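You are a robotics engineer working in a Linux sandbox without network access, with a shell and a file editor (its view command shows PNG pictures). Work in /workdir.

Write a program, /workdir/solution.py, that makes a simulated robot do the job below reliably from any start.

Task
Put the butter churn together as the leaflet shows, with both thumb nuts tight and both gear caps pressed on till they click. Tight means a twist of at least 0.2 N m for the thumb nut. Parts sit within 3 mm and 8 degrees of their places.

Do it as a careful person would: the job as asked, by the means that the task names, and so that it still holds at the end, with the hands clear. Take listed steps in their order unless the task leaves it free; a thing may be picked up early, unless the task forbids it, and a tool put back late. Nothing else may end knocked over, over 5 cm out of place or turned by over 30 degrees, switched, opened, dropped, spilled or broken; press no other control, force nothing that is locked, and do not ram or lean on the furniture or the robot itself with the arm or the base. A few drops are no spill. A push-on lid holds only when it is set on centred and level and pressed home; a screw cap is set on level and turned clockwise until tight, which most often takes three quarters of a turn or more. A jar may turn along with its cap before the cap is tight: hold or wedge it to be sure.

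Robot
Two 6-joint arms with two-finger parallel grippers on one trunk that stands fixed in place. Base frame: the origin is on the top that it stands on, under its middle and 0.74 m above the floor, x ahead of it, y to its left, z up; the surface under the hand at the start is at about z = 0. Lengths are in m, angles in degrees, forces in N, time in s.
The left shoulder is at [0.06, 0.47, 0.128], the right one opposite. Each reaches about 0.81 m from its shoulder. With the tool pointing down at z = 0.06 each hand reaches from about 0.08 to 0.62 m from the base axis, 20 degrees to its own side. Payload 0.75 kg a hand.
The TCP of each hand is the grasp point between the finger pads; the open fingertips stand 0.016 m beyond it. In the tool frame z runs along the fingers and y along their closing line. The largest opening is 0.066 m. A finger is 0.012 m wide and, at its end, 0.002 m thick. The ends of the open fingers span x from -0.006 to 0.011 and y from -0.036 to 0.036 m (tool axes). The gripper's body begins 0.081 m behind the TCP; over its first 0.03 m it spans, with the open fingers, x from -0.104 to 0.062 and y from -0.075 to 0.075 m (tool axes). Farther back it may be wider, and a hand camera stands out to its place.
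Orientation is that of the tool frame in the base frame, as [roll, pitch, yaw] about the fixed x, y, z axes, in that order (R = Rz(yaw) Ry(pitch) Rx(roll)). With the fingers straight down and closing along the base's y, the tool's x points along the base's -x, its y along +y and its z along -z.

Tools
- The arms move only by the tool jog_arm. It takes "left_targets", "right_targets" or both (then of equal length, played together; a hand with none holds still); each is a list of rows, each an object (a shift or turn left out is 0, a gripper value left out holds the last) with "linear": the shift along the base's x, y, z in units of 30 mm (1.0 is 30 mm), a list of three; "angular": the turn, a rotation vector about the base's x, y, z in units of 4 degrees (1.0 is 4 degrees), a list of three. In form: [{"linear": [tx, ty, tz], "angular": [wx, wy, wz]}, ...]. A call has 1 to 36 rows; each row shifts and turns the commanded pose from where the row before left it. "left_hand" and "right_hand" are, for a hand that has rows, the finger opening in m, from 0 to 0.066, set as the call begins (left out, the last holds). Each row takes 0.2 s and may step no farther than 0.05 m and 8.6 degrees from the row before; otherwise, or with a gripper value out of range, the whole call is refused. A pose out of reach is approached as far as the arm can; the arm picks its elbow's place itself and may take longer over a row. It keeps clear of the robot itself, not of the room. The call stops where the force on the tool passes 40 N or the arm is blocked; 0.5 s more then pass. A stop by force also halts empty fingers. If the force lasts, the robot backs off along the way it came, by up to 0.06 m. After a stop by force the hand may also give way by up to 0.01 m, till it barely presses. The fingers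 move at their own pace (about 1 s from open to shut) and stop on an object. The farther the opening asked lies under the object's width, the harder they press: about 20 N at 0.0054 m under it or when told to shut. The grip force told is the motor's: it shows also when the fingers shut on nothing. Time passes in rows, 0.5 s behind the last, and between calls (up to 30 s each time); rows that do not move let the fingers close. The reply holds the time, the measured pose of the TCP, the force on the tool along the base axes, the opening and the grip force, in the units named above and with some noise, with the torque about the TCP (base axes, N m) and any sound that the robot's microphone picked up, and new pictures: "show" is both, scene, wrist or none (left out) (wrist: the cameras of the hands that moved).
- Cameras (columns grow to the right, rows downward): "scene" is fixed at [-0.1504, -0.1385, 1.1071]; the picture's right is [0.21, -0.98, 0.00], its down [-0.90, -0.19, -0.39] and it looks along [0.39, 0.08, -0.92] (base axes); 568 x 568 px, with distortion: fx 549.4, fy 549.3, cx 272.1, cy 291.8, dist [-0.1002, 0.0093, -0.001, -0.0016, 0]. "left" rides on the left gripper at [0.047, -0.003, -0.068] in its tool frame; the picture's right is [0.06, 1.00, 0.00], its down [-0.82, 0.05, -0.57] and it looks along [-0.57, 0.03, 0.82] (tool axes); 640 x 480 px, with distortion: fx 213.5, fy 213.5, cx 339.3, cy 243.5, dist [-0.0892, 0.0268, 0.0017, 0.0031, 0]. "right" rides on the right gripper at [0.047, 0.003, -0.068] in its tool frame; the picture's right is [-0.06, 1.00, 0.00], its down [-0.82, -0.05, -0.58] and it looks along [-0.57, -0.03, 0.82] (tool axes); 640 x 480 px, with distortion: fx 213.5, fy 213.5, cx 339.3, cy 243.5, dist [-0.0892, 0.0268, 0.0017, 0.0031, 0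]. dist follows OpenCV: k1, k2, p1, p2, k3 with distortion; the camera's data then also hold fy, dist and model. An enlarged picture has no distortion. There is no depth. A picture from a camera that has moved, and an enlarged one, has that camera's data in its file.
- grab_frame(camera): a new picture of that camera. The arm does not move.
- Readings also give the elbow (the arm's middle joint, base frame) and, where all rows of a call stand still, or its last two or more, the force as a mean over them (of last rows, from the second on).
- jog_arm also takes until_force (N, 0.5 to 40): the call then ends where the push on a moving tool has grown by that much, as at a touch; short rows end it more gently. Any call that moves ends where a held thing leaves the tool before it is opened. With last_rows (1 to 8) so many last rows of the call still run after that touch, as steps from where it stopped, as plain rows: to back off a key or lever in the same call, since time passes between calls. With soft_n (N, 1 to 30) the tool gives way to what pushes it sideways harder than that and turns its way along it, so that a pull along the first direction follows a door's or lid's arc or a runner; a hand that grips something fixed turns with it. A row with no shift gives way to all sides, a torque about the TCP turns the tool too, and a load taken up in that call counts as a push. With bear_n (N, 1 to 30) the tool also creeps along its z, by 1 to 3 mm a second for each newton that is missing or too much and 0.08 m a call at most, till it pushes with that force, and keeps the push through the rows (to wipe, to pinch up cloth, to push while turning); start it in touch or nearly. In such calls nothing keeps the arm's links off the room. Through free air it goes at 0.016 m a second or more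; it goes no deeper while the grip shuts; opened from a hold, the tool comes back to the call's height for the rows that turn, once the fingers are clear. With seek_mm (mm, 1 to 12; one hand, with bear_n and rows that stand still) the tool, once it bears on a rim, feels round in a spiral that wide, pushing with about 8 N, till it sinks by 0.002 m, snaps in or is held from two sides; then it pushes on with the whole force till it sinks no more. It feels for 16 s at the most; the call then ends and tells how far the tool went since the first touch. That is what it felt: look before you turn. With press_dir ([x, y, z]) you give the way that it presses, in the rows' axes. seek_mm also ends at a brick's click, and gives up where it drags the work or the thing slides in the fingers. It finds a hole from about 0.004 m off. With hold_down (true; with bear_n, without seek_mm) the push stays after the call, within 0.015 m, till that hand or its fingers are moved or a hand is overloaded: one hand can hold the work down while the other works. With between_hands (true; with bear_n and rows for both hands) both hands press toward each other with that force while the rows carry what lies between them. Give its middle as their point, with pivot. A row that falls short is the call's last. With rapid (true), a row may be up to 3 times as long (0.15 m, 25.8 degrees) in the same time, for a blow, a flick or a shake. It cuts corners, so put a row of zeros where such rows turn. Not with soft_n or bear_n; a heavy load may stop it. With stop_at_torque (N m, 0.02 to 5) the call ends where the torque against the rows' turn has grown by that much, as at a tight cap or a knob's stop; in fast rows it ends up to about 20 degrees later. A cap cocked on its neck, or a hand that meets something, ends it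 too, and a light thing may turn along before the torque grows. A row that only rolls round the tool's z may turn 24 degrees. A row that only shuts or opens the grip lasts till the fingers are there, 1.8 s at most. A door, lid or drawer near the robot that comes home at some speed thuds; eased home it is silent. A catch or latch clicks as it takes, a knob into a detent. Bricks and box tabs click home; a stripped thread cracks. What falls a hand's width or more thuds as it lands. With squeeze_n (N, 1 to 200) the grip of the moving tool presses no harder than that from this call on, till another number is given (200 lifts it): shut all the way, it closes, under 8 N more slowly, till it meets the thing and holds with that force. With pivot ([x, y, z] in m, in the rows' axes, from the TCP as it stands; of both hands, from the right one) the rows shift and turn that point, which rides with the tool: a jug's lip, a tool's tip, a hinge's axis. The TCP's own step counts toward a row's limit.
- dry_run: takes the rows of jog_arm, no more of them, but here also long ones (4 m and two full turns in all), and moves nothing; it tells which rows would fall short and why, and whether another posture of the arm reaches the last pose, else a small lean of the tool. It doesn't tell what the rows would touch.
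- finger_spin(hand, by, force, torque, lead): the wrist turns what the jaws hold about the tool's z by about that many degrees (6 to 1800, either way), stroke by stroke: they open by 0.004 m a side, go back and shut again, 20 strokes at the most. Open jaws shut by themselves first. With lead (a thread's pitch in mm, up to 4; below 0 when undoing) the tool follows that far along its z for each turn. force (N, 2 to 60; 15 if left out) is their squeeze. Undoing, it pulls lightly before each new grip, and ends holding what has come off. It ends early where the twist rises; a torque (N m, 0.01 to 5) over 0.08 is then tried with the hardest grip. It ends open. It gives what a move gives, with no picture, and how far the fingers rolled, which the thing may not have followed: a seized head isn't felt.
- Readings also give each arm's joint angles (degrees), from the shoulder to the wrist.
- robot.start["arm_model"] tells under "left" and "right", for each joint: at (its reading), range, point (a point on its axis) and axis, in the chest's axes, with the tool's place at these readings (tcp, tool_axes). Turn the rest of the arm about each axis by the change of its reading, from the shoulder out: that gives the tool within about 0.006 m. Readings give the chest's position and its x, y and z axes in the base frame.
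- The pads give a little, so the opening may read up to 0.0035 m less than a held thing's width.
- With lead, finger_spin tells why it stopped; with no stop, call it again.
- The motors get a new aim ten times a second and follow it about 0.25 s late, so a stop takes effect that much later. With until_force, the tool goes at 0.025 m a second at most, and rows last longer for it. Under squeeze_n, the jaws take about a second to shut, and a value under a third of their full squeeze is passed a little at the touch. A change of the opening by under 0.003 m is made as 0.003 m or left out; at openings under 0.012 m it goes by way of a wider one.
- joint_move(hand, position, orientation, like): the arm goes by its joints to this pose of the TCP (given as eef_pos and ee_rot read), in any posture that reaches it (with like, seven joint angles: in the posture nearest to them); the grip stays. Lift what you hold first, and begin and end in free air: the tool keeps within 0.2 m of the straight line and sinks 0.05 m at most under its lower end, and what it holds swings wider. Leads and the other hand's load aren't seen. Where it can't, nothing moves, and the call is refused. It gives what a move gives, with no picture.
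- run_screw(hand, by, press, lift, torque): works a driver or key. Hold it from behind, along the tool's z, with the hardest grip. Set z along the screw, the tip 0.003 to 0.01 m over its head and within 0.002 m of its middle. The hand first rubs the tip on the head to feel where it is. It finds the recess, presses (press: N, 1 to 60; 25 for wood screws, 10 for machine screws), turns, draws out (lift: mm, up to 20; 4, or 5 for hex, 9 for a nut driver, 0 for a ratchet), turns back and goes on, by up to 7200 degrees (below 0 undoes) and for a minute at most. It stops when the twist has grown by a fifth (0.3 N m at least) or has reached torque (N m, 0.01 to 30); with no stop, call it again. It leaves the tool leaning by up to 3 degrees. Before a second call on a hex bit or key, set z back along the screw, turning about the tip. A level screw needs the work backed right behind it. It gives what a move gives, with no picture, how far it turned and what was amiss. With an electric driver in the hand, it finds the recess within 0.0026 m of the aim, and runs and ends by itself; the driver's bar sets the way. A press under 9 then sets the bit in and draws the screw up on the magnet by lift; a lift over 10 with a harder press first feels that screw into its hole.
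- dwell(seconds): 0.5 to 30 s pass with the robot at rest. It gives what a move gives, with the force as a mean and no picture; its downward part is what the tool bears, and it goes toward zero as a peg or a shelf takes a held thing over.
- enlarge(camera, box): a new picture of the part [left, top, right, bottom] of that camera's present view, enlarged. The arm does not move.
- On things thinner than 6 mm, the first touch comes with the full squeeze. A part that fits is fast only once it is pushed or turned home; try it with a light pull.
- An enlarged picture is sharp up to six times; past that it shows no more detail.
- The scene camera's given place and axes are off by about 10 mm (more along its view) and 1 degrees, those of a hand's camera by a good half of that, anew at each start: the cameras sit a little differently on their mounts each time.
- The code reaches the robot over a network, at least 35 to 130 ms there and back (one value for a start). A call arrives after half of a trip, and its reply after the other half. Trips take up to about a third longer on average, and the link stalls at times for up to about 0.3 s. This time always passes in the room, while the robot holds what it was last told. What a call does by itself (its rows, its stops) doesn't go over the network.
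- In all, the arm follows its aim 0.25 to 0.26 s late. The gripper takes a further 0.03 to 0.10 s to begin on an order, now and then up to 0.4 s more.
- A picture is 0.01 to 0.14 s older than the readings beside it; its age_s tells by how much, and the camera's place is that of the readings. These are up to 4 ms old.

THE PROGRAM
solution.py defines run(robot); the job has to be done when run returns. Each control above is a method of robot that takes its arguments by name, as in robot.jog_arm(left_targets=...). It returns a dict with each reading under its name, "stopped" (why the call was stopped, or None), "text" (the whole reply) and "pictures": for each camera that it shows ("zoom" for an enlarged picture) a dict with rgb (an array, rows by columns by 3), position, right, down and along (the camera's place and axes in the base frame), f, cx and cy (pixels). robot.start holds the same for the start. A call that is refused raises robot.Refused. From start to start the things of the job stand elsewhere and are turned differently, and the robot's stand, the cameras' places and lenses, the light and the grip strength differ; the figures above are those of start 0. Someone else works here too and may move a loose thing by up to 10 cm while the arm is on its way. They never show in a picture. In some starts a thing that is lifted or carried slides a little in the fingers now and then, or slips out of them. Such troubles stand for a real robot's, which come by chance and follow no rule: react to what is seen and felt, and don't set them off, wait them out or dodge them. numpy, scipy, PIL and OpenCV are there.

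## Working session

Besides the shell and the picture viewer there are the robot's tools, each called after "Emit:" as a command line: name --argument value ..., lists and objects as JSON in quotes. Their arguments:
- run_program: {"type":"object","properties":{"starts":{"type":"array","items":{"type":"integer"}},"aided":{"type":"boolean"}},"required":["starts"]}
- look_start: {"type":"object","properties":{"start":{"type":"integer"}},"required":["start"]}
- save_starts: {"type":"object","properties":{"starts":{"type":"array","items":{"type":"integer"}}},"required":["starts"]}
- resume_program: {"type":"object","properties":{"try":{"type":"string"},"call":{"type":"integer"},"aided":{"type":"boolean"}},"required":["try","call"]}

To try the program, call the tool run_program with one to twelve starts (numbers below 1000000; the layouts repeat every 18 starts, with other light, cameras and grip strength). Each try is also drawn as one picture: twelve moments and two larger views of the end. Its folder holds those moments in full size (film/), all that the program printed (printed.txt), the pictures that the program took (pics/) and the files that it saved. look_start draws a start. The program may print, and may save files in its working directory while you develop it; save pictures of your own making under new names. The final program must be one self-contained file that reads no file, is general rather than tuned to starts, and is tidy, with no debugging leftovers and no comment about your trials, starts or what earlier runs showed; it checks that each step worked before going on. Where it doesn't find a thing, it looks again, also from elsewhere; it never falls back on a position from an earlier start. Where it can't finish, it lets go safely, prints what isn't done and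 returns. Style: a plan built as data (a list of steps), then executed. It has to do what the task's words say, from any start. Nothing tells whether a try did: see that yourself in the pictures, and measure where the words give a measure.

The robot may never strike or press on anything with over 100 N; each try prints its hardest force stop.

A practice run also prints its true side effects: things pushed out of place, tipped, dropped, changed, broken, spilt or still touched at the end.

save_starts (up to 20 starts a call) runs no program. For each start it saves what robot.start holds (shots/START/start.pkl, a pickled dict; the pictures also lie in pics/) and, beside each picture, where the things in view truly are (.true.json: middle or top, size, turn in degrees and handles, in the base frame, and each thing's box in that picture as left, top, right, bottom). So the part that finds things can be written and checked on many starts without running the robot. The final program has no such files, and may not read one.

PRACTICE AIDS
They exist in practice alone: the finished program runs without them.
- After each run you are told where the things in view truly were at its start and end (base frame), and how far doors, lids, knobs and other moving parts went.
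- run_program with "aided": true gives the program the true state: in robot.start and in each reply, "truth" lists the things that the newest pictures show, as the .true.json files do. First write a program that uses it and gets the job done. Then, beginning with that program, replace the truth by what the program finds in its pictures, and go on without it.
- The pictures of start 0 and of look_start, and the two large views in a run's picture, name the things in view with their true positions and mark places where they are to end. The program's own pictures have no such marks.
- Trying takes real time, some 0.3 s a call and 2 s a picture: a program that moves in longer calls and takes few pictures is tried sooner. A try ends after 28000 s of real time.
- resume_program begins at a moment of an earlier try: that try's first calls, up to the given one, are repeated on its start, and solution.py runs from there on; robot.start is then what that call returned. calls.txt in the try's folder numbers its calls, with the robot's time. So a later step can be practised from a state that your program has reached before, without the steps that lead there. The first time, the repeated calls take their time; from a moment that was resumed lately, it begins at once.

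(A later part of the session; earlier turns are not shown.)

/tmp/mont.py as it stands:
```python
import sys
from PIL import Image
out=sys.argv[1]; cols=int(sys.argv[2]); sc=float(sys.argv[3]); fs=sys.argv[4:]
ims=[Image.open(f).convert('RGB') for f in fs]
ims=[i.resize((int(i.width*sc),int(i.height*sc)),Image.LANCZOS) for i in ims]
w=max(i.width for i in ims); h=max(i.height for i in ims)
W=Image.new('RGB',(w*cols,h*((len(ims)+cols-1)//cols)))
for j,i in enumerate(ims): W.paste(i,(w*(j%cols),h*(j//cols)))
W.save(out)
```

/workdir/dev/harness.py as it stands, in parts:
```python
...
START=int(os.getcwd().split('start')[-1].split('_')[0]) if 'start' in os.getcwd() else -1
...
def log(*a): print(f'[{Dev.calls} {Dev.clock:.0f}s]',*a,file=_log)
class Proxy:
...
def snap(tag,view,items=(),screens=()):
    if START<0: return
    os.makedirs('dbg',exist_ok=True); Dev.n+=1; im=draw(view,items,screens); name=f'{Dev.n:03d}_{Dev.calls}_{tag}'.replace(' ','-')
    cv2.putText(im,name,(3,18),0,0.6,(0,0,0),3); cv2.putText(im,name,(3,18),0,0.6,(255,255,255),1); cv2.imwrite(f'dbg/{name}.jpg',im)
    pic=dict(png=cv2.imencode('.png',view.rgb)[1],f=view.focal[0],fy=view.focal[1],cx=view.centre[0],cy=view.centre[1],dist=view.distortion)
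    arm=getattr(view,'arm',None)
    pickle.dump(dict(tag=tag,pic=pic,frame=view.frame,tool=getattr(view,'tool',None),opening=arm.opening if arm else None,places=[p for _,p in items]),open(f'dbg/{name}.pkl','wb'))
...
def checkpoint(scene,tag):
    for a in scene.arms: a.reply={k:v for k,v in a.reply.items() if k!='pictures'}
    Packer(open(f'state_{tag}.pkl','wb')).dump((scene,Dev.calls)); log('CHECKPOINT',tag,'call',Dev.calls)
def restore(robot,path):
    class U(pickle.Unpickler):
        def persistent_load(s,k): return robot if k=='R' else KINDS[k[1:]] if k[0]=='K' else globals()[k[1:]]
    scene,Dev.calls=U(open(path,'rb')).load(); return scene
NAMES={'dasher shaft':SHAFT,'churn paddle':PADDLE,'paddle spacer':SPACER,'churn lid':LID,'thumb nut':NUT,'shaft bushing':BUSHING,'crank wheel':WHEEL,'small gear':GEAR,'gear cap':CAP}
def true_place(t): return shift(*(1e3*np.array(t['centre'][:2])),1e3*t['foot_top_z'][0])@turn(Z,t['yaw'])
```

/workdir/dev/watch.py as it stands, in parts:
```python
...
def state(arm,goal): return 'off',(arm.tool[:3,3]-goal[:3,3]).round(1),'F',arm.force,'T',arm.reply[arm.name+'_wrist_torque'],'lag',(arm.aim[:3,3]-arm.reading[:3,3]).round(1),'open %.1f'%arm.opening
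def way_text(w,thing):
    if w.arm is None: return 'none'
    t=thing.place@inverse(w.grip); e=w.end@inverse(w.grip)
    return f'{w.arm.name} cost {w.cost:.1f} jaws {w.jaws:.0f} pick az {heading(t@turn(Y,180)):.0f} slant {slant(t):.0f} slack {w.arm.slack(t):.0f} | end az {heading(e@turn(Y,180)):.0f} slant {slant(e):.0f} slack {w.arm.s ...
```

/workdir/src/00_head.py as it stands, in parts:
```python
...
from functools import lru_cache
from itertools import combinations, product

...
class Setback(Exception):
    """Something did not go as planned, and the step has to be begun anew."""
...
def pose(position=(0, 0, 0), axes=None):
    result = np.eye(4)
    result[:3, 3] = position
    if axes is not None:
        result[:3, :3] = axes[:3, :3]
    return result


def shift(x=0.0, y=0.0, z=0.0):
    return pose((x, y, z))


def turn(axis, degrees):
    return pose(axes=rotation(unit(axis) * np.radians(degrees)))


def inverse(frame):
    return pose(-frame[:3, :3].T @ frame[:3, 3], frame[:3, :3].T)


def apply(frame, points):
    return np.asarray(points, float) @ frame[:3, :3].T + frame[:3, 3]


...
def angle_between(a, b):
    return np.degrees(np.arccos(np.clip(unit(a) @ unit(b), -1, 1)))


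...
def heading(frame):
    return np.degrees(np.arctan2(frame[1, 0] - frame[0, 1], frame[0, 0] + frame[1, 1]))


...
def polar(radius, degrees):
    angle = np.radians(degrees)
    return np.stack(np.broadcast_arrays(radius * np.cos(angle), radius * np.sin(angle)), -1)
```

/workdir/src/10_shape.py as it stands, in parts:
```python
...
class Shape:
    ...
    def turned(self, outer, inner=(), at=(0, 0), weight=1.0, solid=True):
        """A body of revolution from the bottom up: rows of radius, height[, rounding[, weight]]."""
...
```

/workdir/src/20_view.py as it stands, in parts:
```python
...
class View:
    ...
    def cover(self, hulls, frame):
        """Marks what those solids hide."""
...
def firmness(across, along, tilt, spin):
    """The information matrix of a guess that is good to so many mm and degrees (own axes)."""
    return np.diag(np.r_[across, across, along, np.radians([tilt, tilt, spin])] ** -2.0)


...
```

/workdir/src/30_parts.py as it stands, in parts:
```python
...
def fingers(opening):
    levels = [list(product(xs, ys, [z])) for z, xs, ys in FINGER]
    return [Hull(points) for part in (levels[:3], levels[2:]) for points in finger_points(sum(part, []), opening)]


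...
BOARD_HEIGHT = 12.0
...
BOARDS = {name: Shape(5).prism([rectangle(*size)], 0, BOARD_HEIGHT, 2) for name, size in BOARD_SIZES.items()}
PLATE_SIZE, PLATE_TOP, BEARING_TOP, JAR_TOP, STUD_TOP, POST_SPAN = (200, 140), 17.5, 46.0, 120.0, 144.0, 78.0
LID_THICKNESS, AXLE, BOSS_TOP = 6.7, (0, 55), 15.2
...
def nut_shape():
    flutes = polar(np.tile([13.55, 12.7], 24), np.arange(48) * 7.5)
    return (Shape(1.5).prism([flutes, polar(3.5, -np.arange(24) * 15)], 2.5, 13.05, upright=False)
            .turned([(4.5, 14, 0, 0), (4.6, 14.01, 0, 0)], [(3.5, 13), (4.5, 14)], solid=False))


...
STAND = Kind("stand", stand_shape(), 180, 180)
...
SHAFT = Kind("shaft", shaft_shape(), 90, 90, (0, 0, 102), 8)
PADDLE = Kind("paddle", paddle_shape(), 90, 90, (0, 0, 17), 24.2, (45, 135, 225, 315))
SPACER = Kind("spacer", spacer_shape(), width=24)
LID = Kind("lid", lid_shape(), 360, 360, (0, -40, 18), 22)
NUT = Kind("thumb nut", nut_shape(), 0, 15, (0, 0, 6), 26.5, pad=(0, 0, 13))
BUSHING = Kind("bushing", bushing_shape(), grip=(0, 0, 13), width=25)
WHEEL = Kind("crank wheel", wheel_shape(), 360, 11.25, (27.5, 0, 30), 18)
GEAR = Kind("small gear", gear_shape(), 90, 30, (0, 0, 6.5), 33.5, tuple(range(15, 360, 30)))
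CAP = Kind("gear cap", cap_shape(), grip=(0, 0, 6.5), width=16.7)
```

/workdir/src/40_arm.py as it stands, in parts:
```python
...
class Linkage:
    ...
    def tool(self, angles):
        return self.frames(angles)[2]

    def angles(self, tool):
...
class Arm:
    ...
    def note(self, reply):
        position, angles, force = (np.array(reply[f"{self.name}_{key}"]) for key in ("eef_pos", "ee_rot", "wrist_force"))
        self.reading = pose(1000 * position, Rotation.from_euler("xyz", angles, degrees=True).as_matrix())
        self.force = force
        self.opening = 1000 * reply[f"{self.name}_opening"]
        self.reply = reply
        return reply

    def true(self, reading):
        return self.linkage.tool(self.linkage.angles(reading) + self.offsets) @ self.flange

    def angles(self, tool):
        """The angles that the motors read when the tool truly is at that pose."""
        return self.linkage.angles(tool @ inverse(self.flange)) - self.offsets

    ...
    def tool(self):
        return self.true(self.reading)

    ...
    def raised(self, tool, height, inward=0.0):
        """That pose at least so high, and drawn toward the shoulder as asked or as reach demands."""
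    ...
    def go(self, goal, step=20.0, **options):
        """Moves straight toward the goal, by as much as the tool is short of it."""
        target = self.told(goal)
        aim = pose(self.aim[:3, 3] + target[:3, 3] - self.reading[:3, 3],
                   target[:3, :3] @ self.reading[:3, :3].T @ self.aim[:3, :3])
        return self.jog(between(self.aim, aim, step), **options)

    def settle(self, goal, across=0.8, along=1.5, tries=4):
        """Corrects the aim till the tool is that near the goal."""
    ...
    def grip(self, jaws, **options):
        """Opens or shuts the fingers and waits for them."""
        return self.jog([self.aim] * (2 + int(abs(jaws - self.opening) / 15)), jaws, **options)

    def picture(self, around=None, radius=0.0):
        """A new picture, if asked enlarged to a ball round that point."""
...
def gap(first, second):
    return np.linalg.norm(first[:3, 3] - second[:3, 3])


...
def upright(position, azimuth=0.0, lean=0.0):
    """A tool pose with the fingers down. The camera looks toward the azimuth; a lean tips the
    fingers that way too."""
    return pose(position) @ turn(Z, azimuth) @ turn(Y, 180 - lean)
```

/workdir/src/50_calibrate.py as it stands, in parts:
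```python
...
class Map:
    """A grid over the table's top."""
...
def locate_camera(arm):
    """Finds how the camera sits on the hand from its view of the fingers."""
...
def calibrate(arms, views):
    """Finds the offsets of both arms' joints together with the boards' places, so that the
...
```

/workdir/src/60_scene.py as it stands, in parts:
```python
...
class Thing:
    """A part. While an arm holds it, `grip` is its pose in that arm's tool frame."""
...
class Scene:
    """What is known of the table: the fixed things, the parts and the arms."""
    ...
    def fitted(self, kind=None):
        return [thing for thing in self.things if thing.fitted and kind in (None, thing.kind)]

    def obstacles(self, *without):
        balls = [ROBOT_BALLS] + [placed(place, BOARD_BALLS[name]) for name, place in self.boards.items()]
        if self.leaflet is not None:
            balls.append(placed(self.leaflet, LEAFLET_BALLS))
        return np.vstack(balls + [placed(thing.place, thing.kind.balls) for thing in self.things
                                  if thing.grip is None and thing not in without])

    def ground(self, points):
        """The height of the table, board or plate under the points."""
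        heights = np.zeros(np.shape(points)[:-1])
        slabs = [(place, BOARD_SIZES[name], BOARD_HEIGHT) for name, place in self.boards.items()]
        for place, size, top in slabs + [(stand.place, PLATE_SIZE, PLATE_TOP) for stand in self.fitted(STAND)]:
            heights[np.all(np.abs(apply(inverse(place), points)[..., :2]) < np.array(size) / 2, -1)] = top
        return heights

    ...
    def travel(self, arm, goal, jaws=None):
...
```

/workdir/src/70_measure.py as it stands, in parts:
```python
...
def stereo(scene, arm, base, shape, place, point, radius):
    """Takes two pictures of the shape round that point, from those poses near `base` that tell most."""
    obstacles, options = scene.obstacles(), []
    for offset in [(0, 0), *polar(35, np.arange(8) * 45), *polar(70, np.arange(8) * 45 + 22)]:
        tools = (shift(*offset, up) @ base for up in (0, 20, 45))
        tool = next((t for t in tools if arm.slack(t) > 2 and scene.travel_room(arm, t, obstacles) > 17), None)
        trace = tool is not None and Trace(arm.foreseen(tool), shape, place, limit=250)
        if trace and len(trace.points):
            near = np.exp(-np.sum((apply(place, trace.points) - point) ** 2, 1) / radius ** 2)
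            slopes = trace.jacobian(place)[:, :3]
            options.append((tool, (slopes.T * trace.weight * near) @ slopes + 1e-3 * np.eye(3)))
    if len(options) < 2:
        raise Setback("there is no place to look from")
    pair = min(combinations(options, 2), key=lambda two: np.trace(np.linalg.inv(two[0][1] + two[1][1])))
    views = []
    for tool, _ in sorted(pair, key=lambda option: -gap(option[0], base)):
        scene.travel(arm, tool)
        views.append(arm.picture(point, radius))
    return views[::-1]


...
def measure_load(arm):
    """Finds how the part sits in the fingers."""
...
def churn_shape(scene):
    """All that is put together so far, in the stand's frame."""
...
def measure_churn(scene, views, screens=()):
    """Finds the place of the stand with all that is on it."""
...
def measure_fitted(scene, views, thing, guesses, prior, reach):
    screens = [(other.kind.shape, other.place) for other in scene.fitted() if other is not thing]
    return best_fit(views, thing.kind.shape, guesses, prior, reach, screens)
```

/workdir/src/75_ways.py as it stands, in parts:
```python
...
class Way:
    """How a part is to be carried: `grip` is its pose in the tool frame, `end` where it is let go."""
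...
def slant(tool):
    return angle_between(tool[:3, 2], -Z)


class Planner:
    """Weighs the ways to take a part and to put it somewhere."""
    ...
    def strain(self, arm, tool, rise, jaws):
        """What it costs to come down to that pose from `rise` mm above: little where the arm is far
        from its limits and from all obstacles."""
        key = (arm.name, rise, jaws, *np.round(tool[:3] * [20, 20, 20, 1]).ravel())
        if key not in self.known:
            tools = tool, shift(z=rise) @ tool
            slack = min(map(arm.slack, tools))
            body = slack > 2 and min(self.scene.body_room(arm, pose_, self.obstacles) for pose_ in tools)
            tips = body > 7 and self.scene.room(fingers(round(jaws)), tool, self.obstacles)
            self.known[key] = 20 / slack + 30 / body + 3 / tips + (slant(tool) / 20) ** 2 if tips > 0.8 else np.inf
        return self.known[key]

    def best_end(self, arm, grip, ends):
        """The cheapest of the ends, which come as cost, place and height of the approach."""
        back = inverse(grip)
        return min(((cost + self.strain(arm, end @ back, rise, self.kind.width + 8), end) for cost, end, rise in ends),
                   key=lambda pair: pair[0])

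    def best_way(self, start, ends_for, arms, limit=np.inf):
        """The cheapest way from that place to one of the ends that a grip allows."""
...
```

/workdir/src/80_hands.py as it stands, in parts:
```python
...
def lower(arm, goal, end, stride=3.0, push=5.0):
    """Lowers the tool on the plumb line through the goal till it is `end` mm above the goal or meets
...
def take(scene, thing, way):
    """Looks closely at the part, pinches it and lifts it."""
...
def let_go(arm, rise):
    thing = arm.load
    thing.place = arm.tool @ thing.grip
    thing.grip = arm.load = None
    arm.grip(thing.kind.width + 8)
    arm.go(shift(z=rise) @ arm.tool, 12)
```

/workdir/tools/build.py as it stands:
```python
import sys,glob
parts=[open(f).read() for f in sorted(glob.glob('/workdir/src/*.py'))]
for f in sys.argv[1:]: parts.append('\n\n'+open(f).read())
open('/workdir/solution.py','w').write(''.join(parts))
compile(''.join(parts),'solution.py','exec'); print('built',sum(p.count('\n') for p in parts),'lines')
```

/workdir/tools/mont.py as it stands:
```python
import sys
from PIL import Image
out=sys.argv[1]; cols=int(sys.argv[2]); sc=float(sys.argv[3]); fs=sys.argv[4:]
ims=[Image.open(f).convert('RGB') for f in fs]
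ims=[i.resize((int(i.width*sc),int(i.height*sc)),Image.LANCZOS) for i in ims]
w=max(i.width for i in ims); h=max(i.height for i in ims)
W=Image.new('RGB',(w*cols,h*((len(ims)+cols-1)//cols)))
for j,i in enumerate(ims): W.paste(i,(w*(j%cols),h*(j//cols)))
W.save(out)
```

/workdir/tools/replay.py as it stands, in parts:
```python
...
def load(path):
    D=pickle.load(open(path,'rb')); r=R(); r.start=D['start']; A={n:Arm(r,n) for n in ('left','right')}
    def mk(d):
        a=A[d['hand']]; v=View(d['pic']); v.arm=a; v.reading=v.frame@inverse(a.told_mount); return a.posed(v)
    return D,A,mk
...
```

```bash
cd /workdir; python3 - <<'E'
s=open('src/70_measure.py').read()
s=s.replace("[(0, 0), *polar(35, np.arange(8) * 45), *polar(70, np.arange(8) * 45 + 22)]","[(0, 0), *polar(22, np.arange(4) * 90), *polar(45, np.arange(8) * 45 + 22), *polar(75, np.arange(8) * 45)]")
s=s.replace("for up in (0, 20, 45))","for up in (0, 20, 45, 80))")
open('src/70_measure.py','w').write(s)
E
cat >> src/75_ways.py <<'E'

    def spots(self, seat):
        """Bare places on the table or a board, those best for a change of grip first."""
        scene, radius = self.scene, self.kind.radius
        sides = [place[1, 3] for place in scene.boards.values()]
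        points = Map((120, min(sides) - 60), (420, max(sides) + 60), 15).points.reshape(-1, 2)
        points = np.c_[points, scene.ground(np.c_[points, 0 * points[:, 0]])]
        tall = np.clip(self.obstacles[:, 2] - 30, 0, 100) * 0.4
        free = np.array([np.min(np.linalg.norm(self.obstacles[:, :2] - p[:2], axis=1) - self.obstacles[:, 3] - tall) for p in points])

        def effort(*places):
            return np.min([np.max(np.broadcast_arrays(*(np.linalg.norm((p - arm.linkage.shoulder)[..., :2], axis=-1) + extra
                                                        for p, extra in places), 520), 0) for arm in scene.arms], 0)

        rating = (effort((self.thing.middle, 0), (points, 0)) + 2 * effort((points, 0), (seat[:3, 3], 30))
                  - np.minimum(free - radius, 45) + 0.05 * np.linalg.norm(points - self.thing.middle, axis=1))
        rating[(free < radius + 18) | (points[:, 2] > BOARD_HEIGHT)] = np.inf
        while np.isfinite(rating.min()):
            spot = points[rating.argmin()]
            rating[np.linalg.norm(points - spot, axis=1) < 40] = np.inf
            yield spot

    def ends_on(self, spot, grip):
        """Ways to set the part down there: upright or, where the grip forbids that, as nearly so as can be."""
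        back = inverse(grip)
        for tip in (0, 20, 40, 65, 90):
            tipped = min((turn(back[:3, 1], sign * tip) for sign in (1, -1)), key=lambda place: slant(place @ back))
            if tip and (slant(back) < 40 or slant(tipped @ back) < 20):
                break
            x, y, _ = apply(tipped, self.kind.middle)
            resting = shift(-x, -y, -apply(tipped, self.kind.hull.corners)[:, 2].min()) @ tipped
            if slant(tipped @ back) < 56:
                yield from (((tip / 12) ** 2, pose(spot) @ turn(Z, spin) @ resting, 30) for spin in range(0, 360, 15))

    def plan(self, seat, ends_for):
        """The best way to the seat and True, or a way to a spot from which the rest is easier and False."""
        start, arms = self.thing.place, self.scene.arms
        direct = self.best_way(start, ends_for, arms)
        best, total = None, direct.cost - 8
        for spot in islice(self.spots(seat), 4 * (direct.cost > 18)):
            onward = self.best_way(pose(spot), ends_for, arms, total - 5)
            first = self.best_way(start, lambda grip: self.ends_on(spot, grip), arms, total - onward.cost)
            if onward.arm and first.arm:
                best, total = first, first.cost + onward.cost
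        if best is None and direct.arm is None:
            raise Setback(f"no hand can bring the {self.kind.name} to its place")
        return best or direct, best is None
E
python3 - <<'E'
s=open('/workdir/src/75_ways.py').read()
s=s.replace("""                   key=lambda pair: pair[0])

    def best_way""","""                   key=lambda pair: pair[0], default=(np.inf, None))

    def best_way""")
open('/workdir/src/75_ways.py','w').write(s)
s=open('/workdir/src/00_head.py').read()
s=s.replace("combinations, product","combinations, islice, product")
open('/workdir/src/00_head.py','w').write(s)
E
cat > src/90_job.py <<'E'


# ---------------------------------------------------------------- the job

@dataclass
class Step:
    """One part of the leaflet. It ends at `seat` in its host's frame, meets its guide `entry` mm
    above that, and may be let go up to `drop` mm above it, to slide home by its weight."""

    words: str
    kind: Kind
    host: Kind
    seat: tuple
    entry: float
    drop: float = 0

    def place(self, scene):
        """The seat, on the plumb line through the guide's mouth."""
        host = scene.fitted(self.host)[0].place
        return pose(apply(host, self.seat + self.entry * Z) - self.entry * Z) @ turn(Z, heading(host))

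    def ends(self, seat, grip):
        if self.kind is NUT and (angle_between(grip[:3, 2], -Z) > 4 or np.hypot(*apply(grip, NUT.middle)[:2]) > 2):
            return []
        return [(drop / 8, shift(z=drop) @ seat @ turn(Z, spin), self.entry + 10 - drop)
                for spin in range(0, 360, self.kind.period or 15) for drop in {0, self.drop / 2, self.drop}]


def park(scene, arm):
    goal = upright((240, np.sign(arm.linkage.shoulder[1]) * 540, 260))
    if gap(arm.tool, goal) > 30:
        scene.travel(arm, goal)


def set_down(scene, arm, end):
    scene.travel(arm, shift(z=30) @ end @ inverse(arm.load.grip))
    measure_load(arm)
    goal = end @ inverse(arm.load.grip)
    arm.go(shift(z=14) @ goal)
    lower(arm, goal, -1, 3, 3)
    let_go(arm, arm.load.kind.height + 15)


def bring(scene, arm, step):
    """Brings the held part to just above its guide. Gives the tool's pose at the seat, and the height
    above that at which the part may be let go."""
    thing, seat = arm.load, step.place(scene)
    cost, end = Planner(scene, thing).best_end(arm, thing.grip, step.ends(seat, thing.grip))
    if cost == np.inf:
        raise Setback(f"the {thing.kind.name} sits askew in the fingers")
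    within = inverse(seat) @ end
    spin, drop = pose(axes=within), within[2, 3]
    hover = arm.raised(seat @ spin @ inverse(thing.grip), 0)
    hover = arm.raised(hover, hover[2, 3] + step.entry + 22)
    scene.travel(arm, hover)
    measure_load(arm)
    stand, host = scene.fitted(STAND)[0], scene.fitted(step.host)[0]
    views = stereo(scene, arm, hover, churn_shape(scene), stand.place, seat[:3, 3] + step.entry * Z, 95 if thing.kind is LID else 55)
    measure_churn(scene, views)
    if host is not stand:
        host.place = measure_fitted(scene, views, host, [host.place], firmness(0.5, 0.5, 0.5, 5 if host.kind is SHAFT else 0.5), 2).place
    seat = step.place(scene) @ spin
    scene.travel(arm, hover)
    measure_load(arm)
    goal = seat @ inverse(thing.grip)
    arm.go(shift(z=step.entry + 14) @ goal)
    arm.settle(shift(z=step.entry + 11) @ goal, 1.0, 3)
    return goal, drop


PLAN = [
    Step("the shaft into the jar's bearing", SHAFT, STAND, (0, 0, BEARING_TOP - 20), 20),
    Step("a paddle onto the shaft", PADDLE, SHAFT, (0, 0, 24), 106, drop=28),
    Step("the spacer onto the shaft", SPACER, SHAFT, (0, 0, 46), 84, drop=24),
    Step("the other paddle onto the shaft", PADDLE, SHAFT, (0, 0, 60), 70, drop=12),
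    Step("the lid onto the posts", LID, STAND, (0, 0, JAR_TOP), 36),
    Step("the left thumb nut onto its post", NUT, STAND, (-POST_SPAN, 0, JAR_TOP + LID_THICKNESS), 17.3),
    Step("the right thumb nut onto its post", NUT, STAND, (POST_SPAN, 0, JAR_TOP + LID_THICKNESS), 17.3),
    Step("the bushing into the lid", BUSHING, SHAFT, (0, 0, 92.2), 37.8),
    Step("the crank wheel onto the lid's axle", WHEEL, LID, (*AXLE, BOSS_TOP), 22.8),
    Step("the small gear onto the shaft", GEAR, SHAFT, (0, 0, 108.6), 21.4),
    Step("a gear cap onto the shaft", CAP, SHAFT, (0, 0, 122), 8),
    Step("the other gear cap onto the axle", CAP, LID, (*AXLE, 28), 10),
]
E
cat > dev/common.py <<'E'
def survey(scene):
    views=[]
    for a in scene.arms: park(scene,a)
    for a,s in zip(scene.arms,(1,-1)):
        f=locate_camera(a); log('fingers',f.score)
        for i,(x,y,az) in enumerate([(300,480,0),(170,330,0),(330,290,45),(350,100,-10),(200,90,-50),(250,260,-80)]):
            scene.travel(a,upright((x,y*s,255),az*s)); v=a.picture(); v.cover(fingers(66),v.tool); v.screens=[]; views.append(v)
        park(scene,a)
    scene.boards,score=calibrate(scene.arms,views); log('calib',score,[a.offsets for a in scene.arms])
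    return views
def truth_things(scene,T):
    for t in T:
        if t['name']=='churn stand': scene.things.insert(0,Thing(STAND,true_place(t),fitted=True))
        if t['name'] in NAMES: scene.things.append(Thing(NAMES[t['name']],true_place(t)))
        if t['name']=='churn leaflet': scene.leaflet=true_place(t)@turn(Z,90)@shift(-96)
def aided_scene(robot):
    scene=Scene(robot); survey(scene); truth_things(scene,robot.start['truth']); return scene
def azi(arm,p): d=p-arm.linkage.shoulder; return np.degrees(np.arctan2(d[1],d[0]))
def other(scene,arm): return [a for a in scene.arms if a is not arm][0]
def observe(scene,arm,p):
    o=other(scene,arm); az=azi(o,p); az-=np.sign(az)*20; scene.travel(o,upright((*(p[:2]+polar(-165,az)),165),az,45)); return o
def watch(o,p,tag,r=25): snap('obs '+tag,o.picture(np.array(p),r))
def fetch(scene,step,thing):
    for _ in range(3):
        seat=step.place(scene); t=time.process_time(); way,direct=Planner(scene,thing).plan(seat,lambda g:step.ends(seat,g))
        log('WAY',thing.kind.name,direct,way_text(way,thing),'%.1fs'%(time.process_time()-t))
        park(scene,other(scene,way.arm)); take(scene,thing,way)
        if direct: return way.arm
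        set_down(scene,way.arm,way.end)
def loose(scene,kind): return [t for t in scene.things if t.kind is kind and not t.fitted]
E
cat > dev/e4.py <<'E'
def run(robot):
    robot=Proxy(robot); scene=restore(robot,f'/workdir/runs/011_start{START}/state_z58.pkl'); L,R=scene.arms
    for t in scene.things: t.misses={}; t.fitted=t.kind in (SHAFT,PADDLE,SPACER)
    scene.things.insert(0,Thing(STAND,shift(*scene.stand[:2,3])@turn(Z,heading(scene.stand)),fitted=True)); del scene.stand
    sh=scene.fitted(SHAFT)[0]; sh.place=shift(*scene.things[0].place[:2,3],26)@turn(Z,heading(sh.place))
    for t,z in zip(scene.fitted(PADDLE)+scene.fitted(SPACER),(24,60,46)): t.place=sh.place@shift(z=z)
    park(scene,L)
    step=PLAN[4]; th=loose(scene,LID)[0]; arm=fetch(scene,step,th); goal,drop=bring(scene,arm,step)
    o=observe(scene,arm,goal[:3,3]); c=step.place(scene)[:3,3]; watch(o,c+30*Z,'lid hover',80)
    for h in (27,21,15,8,3,-2): lower(arm,goal,h); 
    watch(o,c+10*Z,'lid down',80); measure_load(arm); let_go(arm,45); th.fitted=True; watch(o,c+10*Z,'lid free',80); checkpoint(scene,'lid')
    for i in (6,5):
        step=PLAN[i]; th=loose(scene,NUT)[0]; arm=fetch(scene,step,th); goal,drop=bring(scene,arm,step); c=step.place(scene)[:3,3]
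        o=observe(scene,arm,c); watch(o,c+20*Z,'nut hover')
        lower(arm,goal,0,2,4); watch(o,c+20*Z,'nut touch'); checkpoint(scene,f'nut{i}')
        for k in range(8):
            arm.note(robot.finger_spin(hand=arm.name,by=720,lead=1.0,torque=0.3)); log('spun',*state(arm,goal),'az',heading(arm.tool@turn(Y,180))); watch(o,c+15*Z,'nut spun'); arm.aim=arm.reading
            if 'twist' in arm.reply['text'] and 'rose' in arm.reply['text']: break
        th.place=step.place(scene); th.grip=arm.load=None; th.fitted=True; arm.grip(45); arm.go(shift(z=50)@arm.tool); checkpoint(scene,f'nut{i}done')
E
python3 tools/build.py dev/harness.py dev/watch.py dev/common.py dev/e4.py
cat > tools/plans.py <<'E'
# offline: what the planner does in each layout (truth places, nominal arms)
exec(open('/workdir/tools/lib.py').read())
import time
exec(open('/workdir/dev/harness.py').read()); exec(open('/workdir/dev/watch.py').read()); exec(open('/workdir/dev/common.py').read())
class R: pass
def layout(s):
    r=R(); r.start=pickle.load(open(f'/workdir/shots/{s}/start.pkl','rb')); T=json.load(open(f'/workdir/shots/{s}/pics/000_scene.true.json')); T=T if isinstance(T,list) else T['things']
    scene=Scene(r); truth_things(scene,T); scene.boards={t['name']:true_place(t) for t in T if t['name'] in BOARDS}
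    for t in scene.things:
        if t.kind not in (STAND,SHAFT): t.place[2,3]=scene.ground(t.place[None,:3,3])[0]
    return scene
if __name__=='__main__':
  for s in map(int,sys.argv[1:]):
    scene=layout(s); print('layout',s,scene.things[0].place[:2,3])
    for step in PLAN:
        th=loose(scene,step.kind)[0]
        for _ in range(3):
            seat=step.place(scene); t=time.process_time()
            try: way,direct=Planner(scene,th).plan(seat,lambda g:step.ends(seat,g))
            except Setback as e: print('  !!',e); way=Way(end=seat); break
            print('  ',th.kind.name[-6:].ljust(6),th.place[:2,3].round(),'' if direct else 'FERRY',way_text(way,th),'%.1fs'%(time.process_time()-t))
            th.place=way.end
            if direct: break
        th.place=pose(seat[:3,3],way.end); th.fitted=True
E
time python3 tools/plans.py 12 4 14
```

```text
built 1502 lines
layout 12 [268.  10.]
   shaft  [347. 372.]  left cost 5.2 jaws 24 pick az 96 slant 0 slack 47 | end az 90 slant 0 slack 19 at [268.  10.  26.] 0.4s
   paddle [215. 338.]  left cost 9.1 jaws 40 pick az -39 slant 0 slack 33 | end az 135 slant 0 slack 16 at [268.  10.  64.] 0.2s
   spacer [113. 211.]  left cost 8.5 jaws 40 pick az -80 slant 0 slack 34 | end az 135 slant 0 slack 16 at [268.  10.  72.] 1.4s
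   paddle [308. 204.]  left cost 6.5 jaws 40 pick az 77 slant 0 slack 44 | end az 135 slant 0 slack 16 at [268.  10.  86.] 0.1s
   lid    [ 354. -211.]  right cost 5.9 jaws 38 pick az 137 slant 0 slack 38 | end az -45 slant 0 slack 18 at [268.  10. 120.] 0.5s
   mb nut [ 228. -384.] FERRY right cost 12.0 jaws 42 pick az 31 slant 10 slack 35 | end az -135 slant 10 slack 32 at [150. -76.  -2.] 9.2s
   mb nut [150. -76.] FERRY left cost 15.6 jaws 42 pick az -165 slant 10 slack 15 | end az 45 slant 10 slack 37 at [240. 209.  10.] 8.5s
   mb nut [240. 209.] FERRY left cost 13.5 jaws 42 pick az 45 slant 20 slack 39 | end az 30 slant 20 slack 47 at [270. 239.  10.] 4.5s
   mb nut [ 255. -315.]  right cost 6.9 jaws 42 pick az 108 slant 0 slack 36 | end az 15 slant 0 slack 28 at [268. -68. 127.] 0.5s
   ushing [160.  95.]  left cost 7.5 jaws 41 pick az 173 slant 0 slack 43 | end az 150 slant 0 slack 19 at [268.  10. 118.] 1.4s
    wheel [ 110. -162.]  right cost 6.5 jaws 34 pick az -55 slant 10 slack 29 | end az 90 slant 10 slack 18 at [323.  10. 135.] 0.6s
   l gear [ 327. -472.]  right cost 7.5 jaws 50 pick az -127 slant 10 slack 37 | end az 15 slant 10 slack 19 at [268.  10. 135.] 0.3s
   ar cap [378. 303.]  left cost 6.6 jaws 33 pick az -22 slant 0 slack 42 | end az 165 slant 0 slack 17 at [268.  10. 148.] 0.6s
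   ar cap [376.  55.]  left cost 19.8 jaws 33 pick az -112 slant 40 slack 33 | end az -90 slant 40 slack 34 at [323.  10. 148.] 4.7s
layout 4 [ 318. -140.]
   shaft  [401. 234.]  left cost 16.9 jaws 24 pick az -160 slant 30 slack 42 | end az 105 slant 30 slack 6 at [ 318. -140.   26.] 1.0s
   paddle [269. 199.] FERRY left cost 7.1 jaws 40 pick az 50 slant 10 slack 46 | end az -120 slant 10 slack 14 at [ 120. -115.    0.] 1.3s
   paddle [ 120. -115.]  right cost 8.7 jaws 40 pick az 60 slant 0 slack 41 | end az -45 slant 0 slack 36 at [ 318. -140.   64.] 0.2s
   spacer [200. -37.]  right cost 8.0 jaws 40 pick az 143 slant 0 slack 34 | end az -165 slant 0 slack 32 at [ 318. -140.   72.] 1.8s
   paddle [170.  56.]  right cost 6.4 jaws 40 pick az -73 slant 0 slack 20 | end az -45 slant 0 slack 35 at [ 318. -140.   86.] 0.2s
   lid    [ 423. -415.]  right cost 5.0 jaws 38 pick az -90 slant 0 slack 41 | end az -90 slant 0 slack 29 at [ 318. -140.  120.] 0.3s
   mb nut [ 209. -487.]  right cost 9.5 jaws 42 pick az 6 slant 0 slack 20 | end az 165 slant 0 slack 23 at [318. -62. 127.] 0.7s
   mb nut [ 318. -407.]  right cost 6.6 jaws 42 pick az -4 slant 0 slack 36 | end az -45 slant 0 slack 40 at [ 318. -218.  127.] 0.6s
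   ushing [348. 245.] FERRY left cost 5.0 jaws 41 pick az 37 slant 0 slack 43 | end az 60 slant 0 slack 35 at [165.  35.   0.] 4.8s
   ushing [165.  35.]  right cost 5.7 jaws 41 pick az 60 slant 0 slack 23 | end az -165 slant 0 slack 32 at [ 318. -140.  118.] 1.0s
    wheel [ 275. -306.]  right cost 4.9 jaws 34 pick az -96 slant 0 slack 41 | end az -90 slant 0 slack 28 at [ 373. -140.  135.] 0.3s
   l gear [ 385. -574.]  right cost 6.0 jaws 50 pick az -69 slant 0 slack 38 | end az -15 slant 0 slack 32 at [ 318. -140.  135.] 0.3s
   ar cap [403. 187.]  left cost 19.9 jaws 33 pick az 24 slant 40 slack 42 | end az -60 slant 40 slack 16 at [ 318. -140.  148.] 5.7s
   ar cap [448. -59.]  right cost 9.7 jaws 33 pick az 17 slant 0 slack 12 | end az 90 slant 0 slack 26 at [ 373. -140.  148.] 1.0s
layout 14 [ 318. -240.]
   shaft  [394. 112.]  right cost 17.5 jaws 24 pick az 62 slant 40 slack 17 | end az -30 slant 40 slack 46 at [ 318. -240.   26.] 1.0s
   paddle [260.  86.]  right cost 9.8 jaws 40 pick az 47 slant 10 slack 14 | end az 45 slant 10 slack 40 at [ 318. -240.   64.] 0.2s
   spacer [ 211. -183.]  right cost 10.0 jaws 40 pick az -24 slant 10 slack 37 | end az -0 slant 10 slack 46 at [ 318. -240.   84.] 1.3s
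   paddle [210. -48.]  right cost 5.7 jaws 40 pick az 142 slant 0 slack 35 | end az 135 slant 0 slack 44 at [ 318. -240.   86.] 0.1s
   lid    [ 423. -515.]  right cost 4.8 jaws 38 pick az -90 slant 0 slack 41 | end az -90 slant 0 slack 39 at [ 318. -240.  120.] 0.2s
   mb nut [ 257. -545.]  right cost 6.8 jaws 42 pick az -155 slant 0 slack 32 | end az -30 slant 0 slack 35 at [ 318. -162.  127.] 0.5s
   mb nut [ 192. -349.]  right cost 7.0 jaws 42 pick az -179 slant 0 slack 25 | end az -75 slant 0 slack 46 at [ 318. -318.  127.] 0.8s
   ushing [368. -21.]  right cost 5.9 jaws 41 pick az 169 slant 0 slack 18 | end az 165 slant 0 slack 42 at [ 318. -240.  118.] 0.7s
    wheel [ 156. -624.]  right cost 5.0 jaws 34 pick az 61 slant 0 slack 26 | end az -90 slant 0 slack 36 at [ 373. -240.  135.] 0.3s
   l gear [ 426. -376.] FERRY right cost 11.2 jaws 42 pick az -96 slant 10 slack 43 | end az 105 slant 10 slack 45 at [ 405. -470.   12.] 2.1s
   l gear [ 405. -470.]  right cost 5.8 jaws 50 pick az -135 slant 0 slack 40 | end az -15 slant 0 slack 41 at [ 318. -240.  135.] 0.3s
   ar cap [490.  38.]  right cost 15.0 jaws 33 pick az 37 slant 30 slack 14 | end az -15 slant 30 slack 46 at [ 318. -240.  148.] 0.7s
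   ar cap [ 430. -139.]  right cost 7.7 jaws 33 pick az 65 slant 0 slack 27 | end az 90 slant 0 slack 35 at [ 373. -240.  148.] 1.1s
real	1m3.615s
user	1m2.131s
sys	0m0.184s
```

```bash
cd /workdir; python3 - <<'E'
s=open('src/75_ways.py').read()
s=s.replace('''            self.known[key] = 20 / slack + 30 / body + 3 / tips + (slant(tool) / 20) ** 2 if tips > 0.8 else np.inf
''','''            twist = np.abs(arm.angles(tool)[[3, 5]]) @ [1 / 60, 1 / 120]
            self.known[key] = 20 / slack + 30 / body + 3 / tips + twist + (slant(tool) / 20) ** 2 if tips > 0.8 else np.inf
''')
open('src/75_ways.py','w').write(s)
s=open('src/30_parts.py').read()
s=s.replace('''(0, -40, 18), 22)''','''(0, -40, 18), 22, tuple(range(225, 330, 15)))''')
s=s.replace('''(27.5, 0, 30), 18)''','''(27.5, 0, 30), 18, tuple(range(-90, 105, 15)))''')
s=s.replace('''            .turned([(4.5, 14, 0, 0), (4.6, 14.01, 0, 0)], [(3.5, 13), (4.5, 14)], solid=False))''','''            .turned([(4.5, 14, 0, 0), (4.6, 14.01, 0, 0)], [(3.5, 13), (4.5, 14)], solid=False)
            .turned([(8, 0), (8, 2.4, 0, 0)], [(3.5, 0, 0, 0), (3.5, 2.4, 0, 0)]))''')
open('src/30_parts.py','w').write(s)
E
python3 tools/plans.py 12 | cut -c1-150; python3 tools/build.py dev/harness.py dev/watch.py dev/common.py dev/e4.py; tail -3 runs/011_start12/calls.txt
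```

```text
layout 12 [268.  10.]
   shaft  [347. 372.]  left cost 5.6 jaws 24 pick az -24 slant 0 slack 47 | end az -30 slant 0 slack 19 at [268.  10.  26.] 0.5s
   paddle [215. 338.]  left cost 9.4 jaws 40 pick az -39 slant 0 slack 33 | end az -45 slant 0 slack 22 at [268.  10.  64.] 0.2s
   spacer [113. 211.]  left cost 8.7 jaws 40 pick az -80 slant 0 slack 34 | end az -60 slant 0 slack 22 at [268.  10.  72.] 1.3s
   paddle [308. 204.]  left cost 7.1 jaws 40 pick az -13 slant 0 slack 44 | end az -45 slant 0 slack 21 at [268.  10.  86.] 0.2s
   lid    [ 354. -211.]  right cost 7.3 jaws 38 pick az -43 slant 0 slack 38 | end az 135 slant 0 slack 17 at [268.  10. 120.] 0.2s
   mb nut [ 228. -384.] FERRY right cost 8.1 jaws 42 pick az 31 slant 0 slack 28 | end az 120 slant 0 slack 38 at [120. -46.   0.] 8.0s
   mb nut [120. -46.]  left cost 8.9 jaws 42 pick az -165 slant 0 slack 23 | end az -60 slant 0 slack 31 at [268.  88. 127.] 1.6s
   mb nut [ 255. -315.]  right cost 7.0 jaws 42 pick az 33 slant 0 slack 36 | end az 60 slant 0 slack 28 at [268. -68. 127.] 0.5s
   ushing [160.  95.]  left cost 8.6 jaws 41 pick az -82 slant 10 slack 30 | end az -30 slant 10 slack 24 at [268.  10. 118.] 1.5s
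    wheel [ 110. -162.]  right cost 8.9 jaws 34 pick az 80 slant 0 slack 42 | end az -135 slant 0 slack 10 at [323.  10. 135.] 0.5s
   l gear [ 327. -472.]  right cost 8.4 jaws 50 pick az 23 slant 0 slack 34 | end az -15 slant 0 slack 14 at [268.  10. 135.] 0.4s
   ar cap [378. 303.]  left cost 6.9 jaws 33 pick az -22 slant 0 slack 42 | end az -60 slant 0 slack 16 at [268.  10. 148.] 0.6s
   ar cap [376.  55.]  left cost 22.1 jaws 33 pick az -112 slant 40 slack 33 | end az -60 slant 40 slack 20 at [323.  10. 148.] 5.8s
built 1504 lines
223 212.2 s jog_arm
224 213.3 s jog_arm
225 213.4 s enlarge
```

Emit:
resume_program --try "011_start12" --call 225 --aided true

```text
start 12: the program crashed; ended at 312 s after 77 calls; force stops 0; side effects: none; picture: runs/012_start12/film.png
truly, at the start (base frame, m): churn stand middle [0.268, 0.01, 0.072], turned -90.0 degrees; dasher shaft middle [0.347, 0.372, 0.081], turned -84.0 degrees; churn paddle middle [0.215, 0.338, 0.023], turned -84.0 degrees; churn paddle middle [0.308, 0.204, 0.023], turned -148.0 degrees; paddle spacer middle [0.113, 0.211, 0.007], turned -170.0 degrees; churn lid middle [0.354, -0.211, 0.031], turned 92.0 degrees; shaft bushing middle [0.16, 0.095, 0.008], turned -112.0 degrees; small gear middle [0.327, -0.472, 0.006], turned 38.0 degrees; crank wheel middle [0.11, -0.162, 0.023], turned 125.0 degrees; gear cap middle [0.378, 0.303, 0.019], turned 143.0 degrees; thumb nut middle [0.228, -0.384, 0.019], turned 91.0 degrees; gear cap middle [0.376, 0.055, 0.007], turned -112.0 degrees; thumb nut middle [0.255, -0.315, 0.019], turned 108.0 degrees; dasher board middle [0.281, 0.281, 0.018], turned -84.0 degrees; lid board middle [0.298, -0.256, 0.006], turned -87.0 degrees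; churn leaflet middle [0.568, 0.002, 0.133], turned -91.0 degrees
truly, at the end (base frame, m): churn stand middle [0.266, 0.012, 0.072], turned -92.0 degrees; dasher shaft middle [0.266, 0.012, 0.091], turned -94.0 degrees; churn paddle middle [0.266, 0.012, 0.061], turned -94.0 degrees; churn paddle middle [0.266, 0.012, 0.097], turned 176.0 degrees; churn lid middle [0.267, 0.012, 0.137], turned -92.0 degrees; shaft bushing middle [0.16, 0.095, 0.008], turned -112.0 degrees; small gear middle [0.327, -0.472, 0.006], turned 38.0 degrees; crank wheel middle [0.11, -0.162, 0.023], turned 125.0 degrees; gear cap middle [0.378, 0.303, 0.019], turned 143.0 degrees; thumb nut middle [0.242, -0.187, 0.019], turned -161.0 degrees; gear cap middle [0.376, 0.055, 0.007], turned -112.0 degrees; thumb nut middle [0.255, -0.315, 0.019], turned 108.0 degrees; lid board middle [0.299, -0.256, 0.006], turned -87.0 degrees; napkin middle [0.333, 0.66, 0.022], its own corners [[0.332, 0.554, 0.001], [0.273, 0.622, 0.001], [0.4, 0.739, 0.001], [0.357, 0.665, 0.043]], 23% lying open; dasher board middle [0.281, 0.281, 0.018], turned -84.0 degrees; churn leaflet middle [0.568, 0.002, 0.133], turned -91.0 degrees
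Traceback (most recent call last):
  File "solution.py", line 1498, in run
    step=PLAN[i]; th=loose(scene,NUT)[0]; arm=fetch(scene,step,th); goal,drop=bring(scene,arm,step); c=step.place(scene)[:3,3]
                                                                              ~~~~~^^^^^^^^^^^^^^^^
  File "solution.py", line 1349, in bring
    scene.travel(arm, hover)
    ~~~~~~~~~~~~^^^^^^^^^^^^
  File "solution.py", line 1042, in travel
    raise Setback(f"the {arm.name} arm was stopped on its way")
<run_path>.Setback: the right arm was stopped on its way
```

```bash
cd /workdir; cat runs/012_start12/log.txt | cut -c1-260; python3 tools/mont.py /tmp/m.png 4 0.6 runs/012_start12/dbg/*.jpg; ls runs/012_start12/dbg/*.jpg | wc -l
```

```text
[226 219s] WAY lid True right cost 7.3 jaws 38 pick az -43 slant 0 slack 38 | end az 135 slant 0 slack 18 at [273.   9. 120.] 0.2s
[231 228s] fit loose lid s=0.49 n=599 d= [-0.47 -5.48  3.1  -0.24 -0.01  0.47] at [ 359.5 -211.3   15.1] tilt 0.2 0.2s
[239 235s] lower to 0.3: h=-0.5 off [-0.   0.7] F [0.2 1.2 1.1] lag [-1.9 -1.1 -5.6]
[241 237s] fit load lid s=0.63 n=179 d= [-0.19  0.95  0.45  0.36 -0.13 -0.8 ] at [ 358.3 -211.5   15.2] tilt 0.0 0.1s
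[244 246s] fit load lid s=0.60 n=180 d= [-0.03  0.05 -0.34 -0.2  -0.14 -0.06] at [275.7  12.1 162.4] tilt 3.8 0.1s
[248 250s] fit churn churn s=0.39 n=120 d= [ 1.65  1.05 -0.32 -0.09 -0.06 -0.81] at [273.6   7.4  -0.3] tilt 0.1 0.4s
[250 252s] fit load lid s=0.60 n=180 d= [-0.03 -0.04 -0.08 -0.15  0.03  0.  ] at [273.4  10.9 169.8] tilt 1.9 0.1s
[263 266s] lower to 27.0: h=26.3 off [ 0.1 -0.3] F [0.4 1.9 3.7] lag [ 2.3  0.7 -2.4]
[271 272s] lower to 21.0: h=21.2 off [-0.8 -1. ] F [-3.5 -9.7  5.8] lag [  3.2   6.  -14.3]
[273 273s] lower to 15.0: h=10.2 off [-2.7  1.8] F [-4.1 -4.9  0.8] lag [ 6.3  3.7 -9.4]
[274 274s] lower to 8.0: h=7.1 off [-3.1  2.5] F [-3.2 -1.5  2.5] lag [ 8.   2.1 -9.2]
[275 275s] lower to 3.0: h=3.0 off [-2.7  3.1] F [-2.1  0.3  6.9] lag [ 9.1  0.2 -8.1]
[282 280s] lower to -2.0: h=2.2 off [-2.1  2.4] F [-3.8  4.1 15.3] lag [ 1.1 -1.2 -3. ]
[284 280s] fit load lid s=0.59 n=180 d= [ 1.34 -0.03  0.45 -0.51 -1.01 -1.01] at [272.4   9.8 122. ] tilt 0.4 0.1s
[287 284s] CHECKPOINT lid call 287
[287 284s] WAY thumb nut True right cost 8.0 jaws 42 pick az 31 slant 0 slack 28 | end az 134 slant 0 slack 29 at [273. -70. 126.] 0.8s
[293 299s] fit loose thumb nut s=0.43 n=159 d= [-2.13 -5.87  1.27  0.61  0.98  0.57] at [ 233.9 -386.    13.3] tilt 1.1 0.1s
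[298 304s] lower to 0.3: h=0.4 off [-0.5  1.6] F [-0.2  0.6  0.5] lag [-1.9  0.9  0.2]
[300 306s] fit load thumb nut s=0.50 n=81 d= [ 2.38 -0.45 -0.11 -2.94 -2.67  0.56] at [ 234.3 -384.    12.3] tilt 2.8 0.1s
[302 312s]   >> jog_arm stopped in row 16 (right hand): the held thing left the tool; the commanded pose is now the measured one heard: thud | stopped in row 16 (right hand): the held thing left the tool; the commanded pose is now the measured one
14
```

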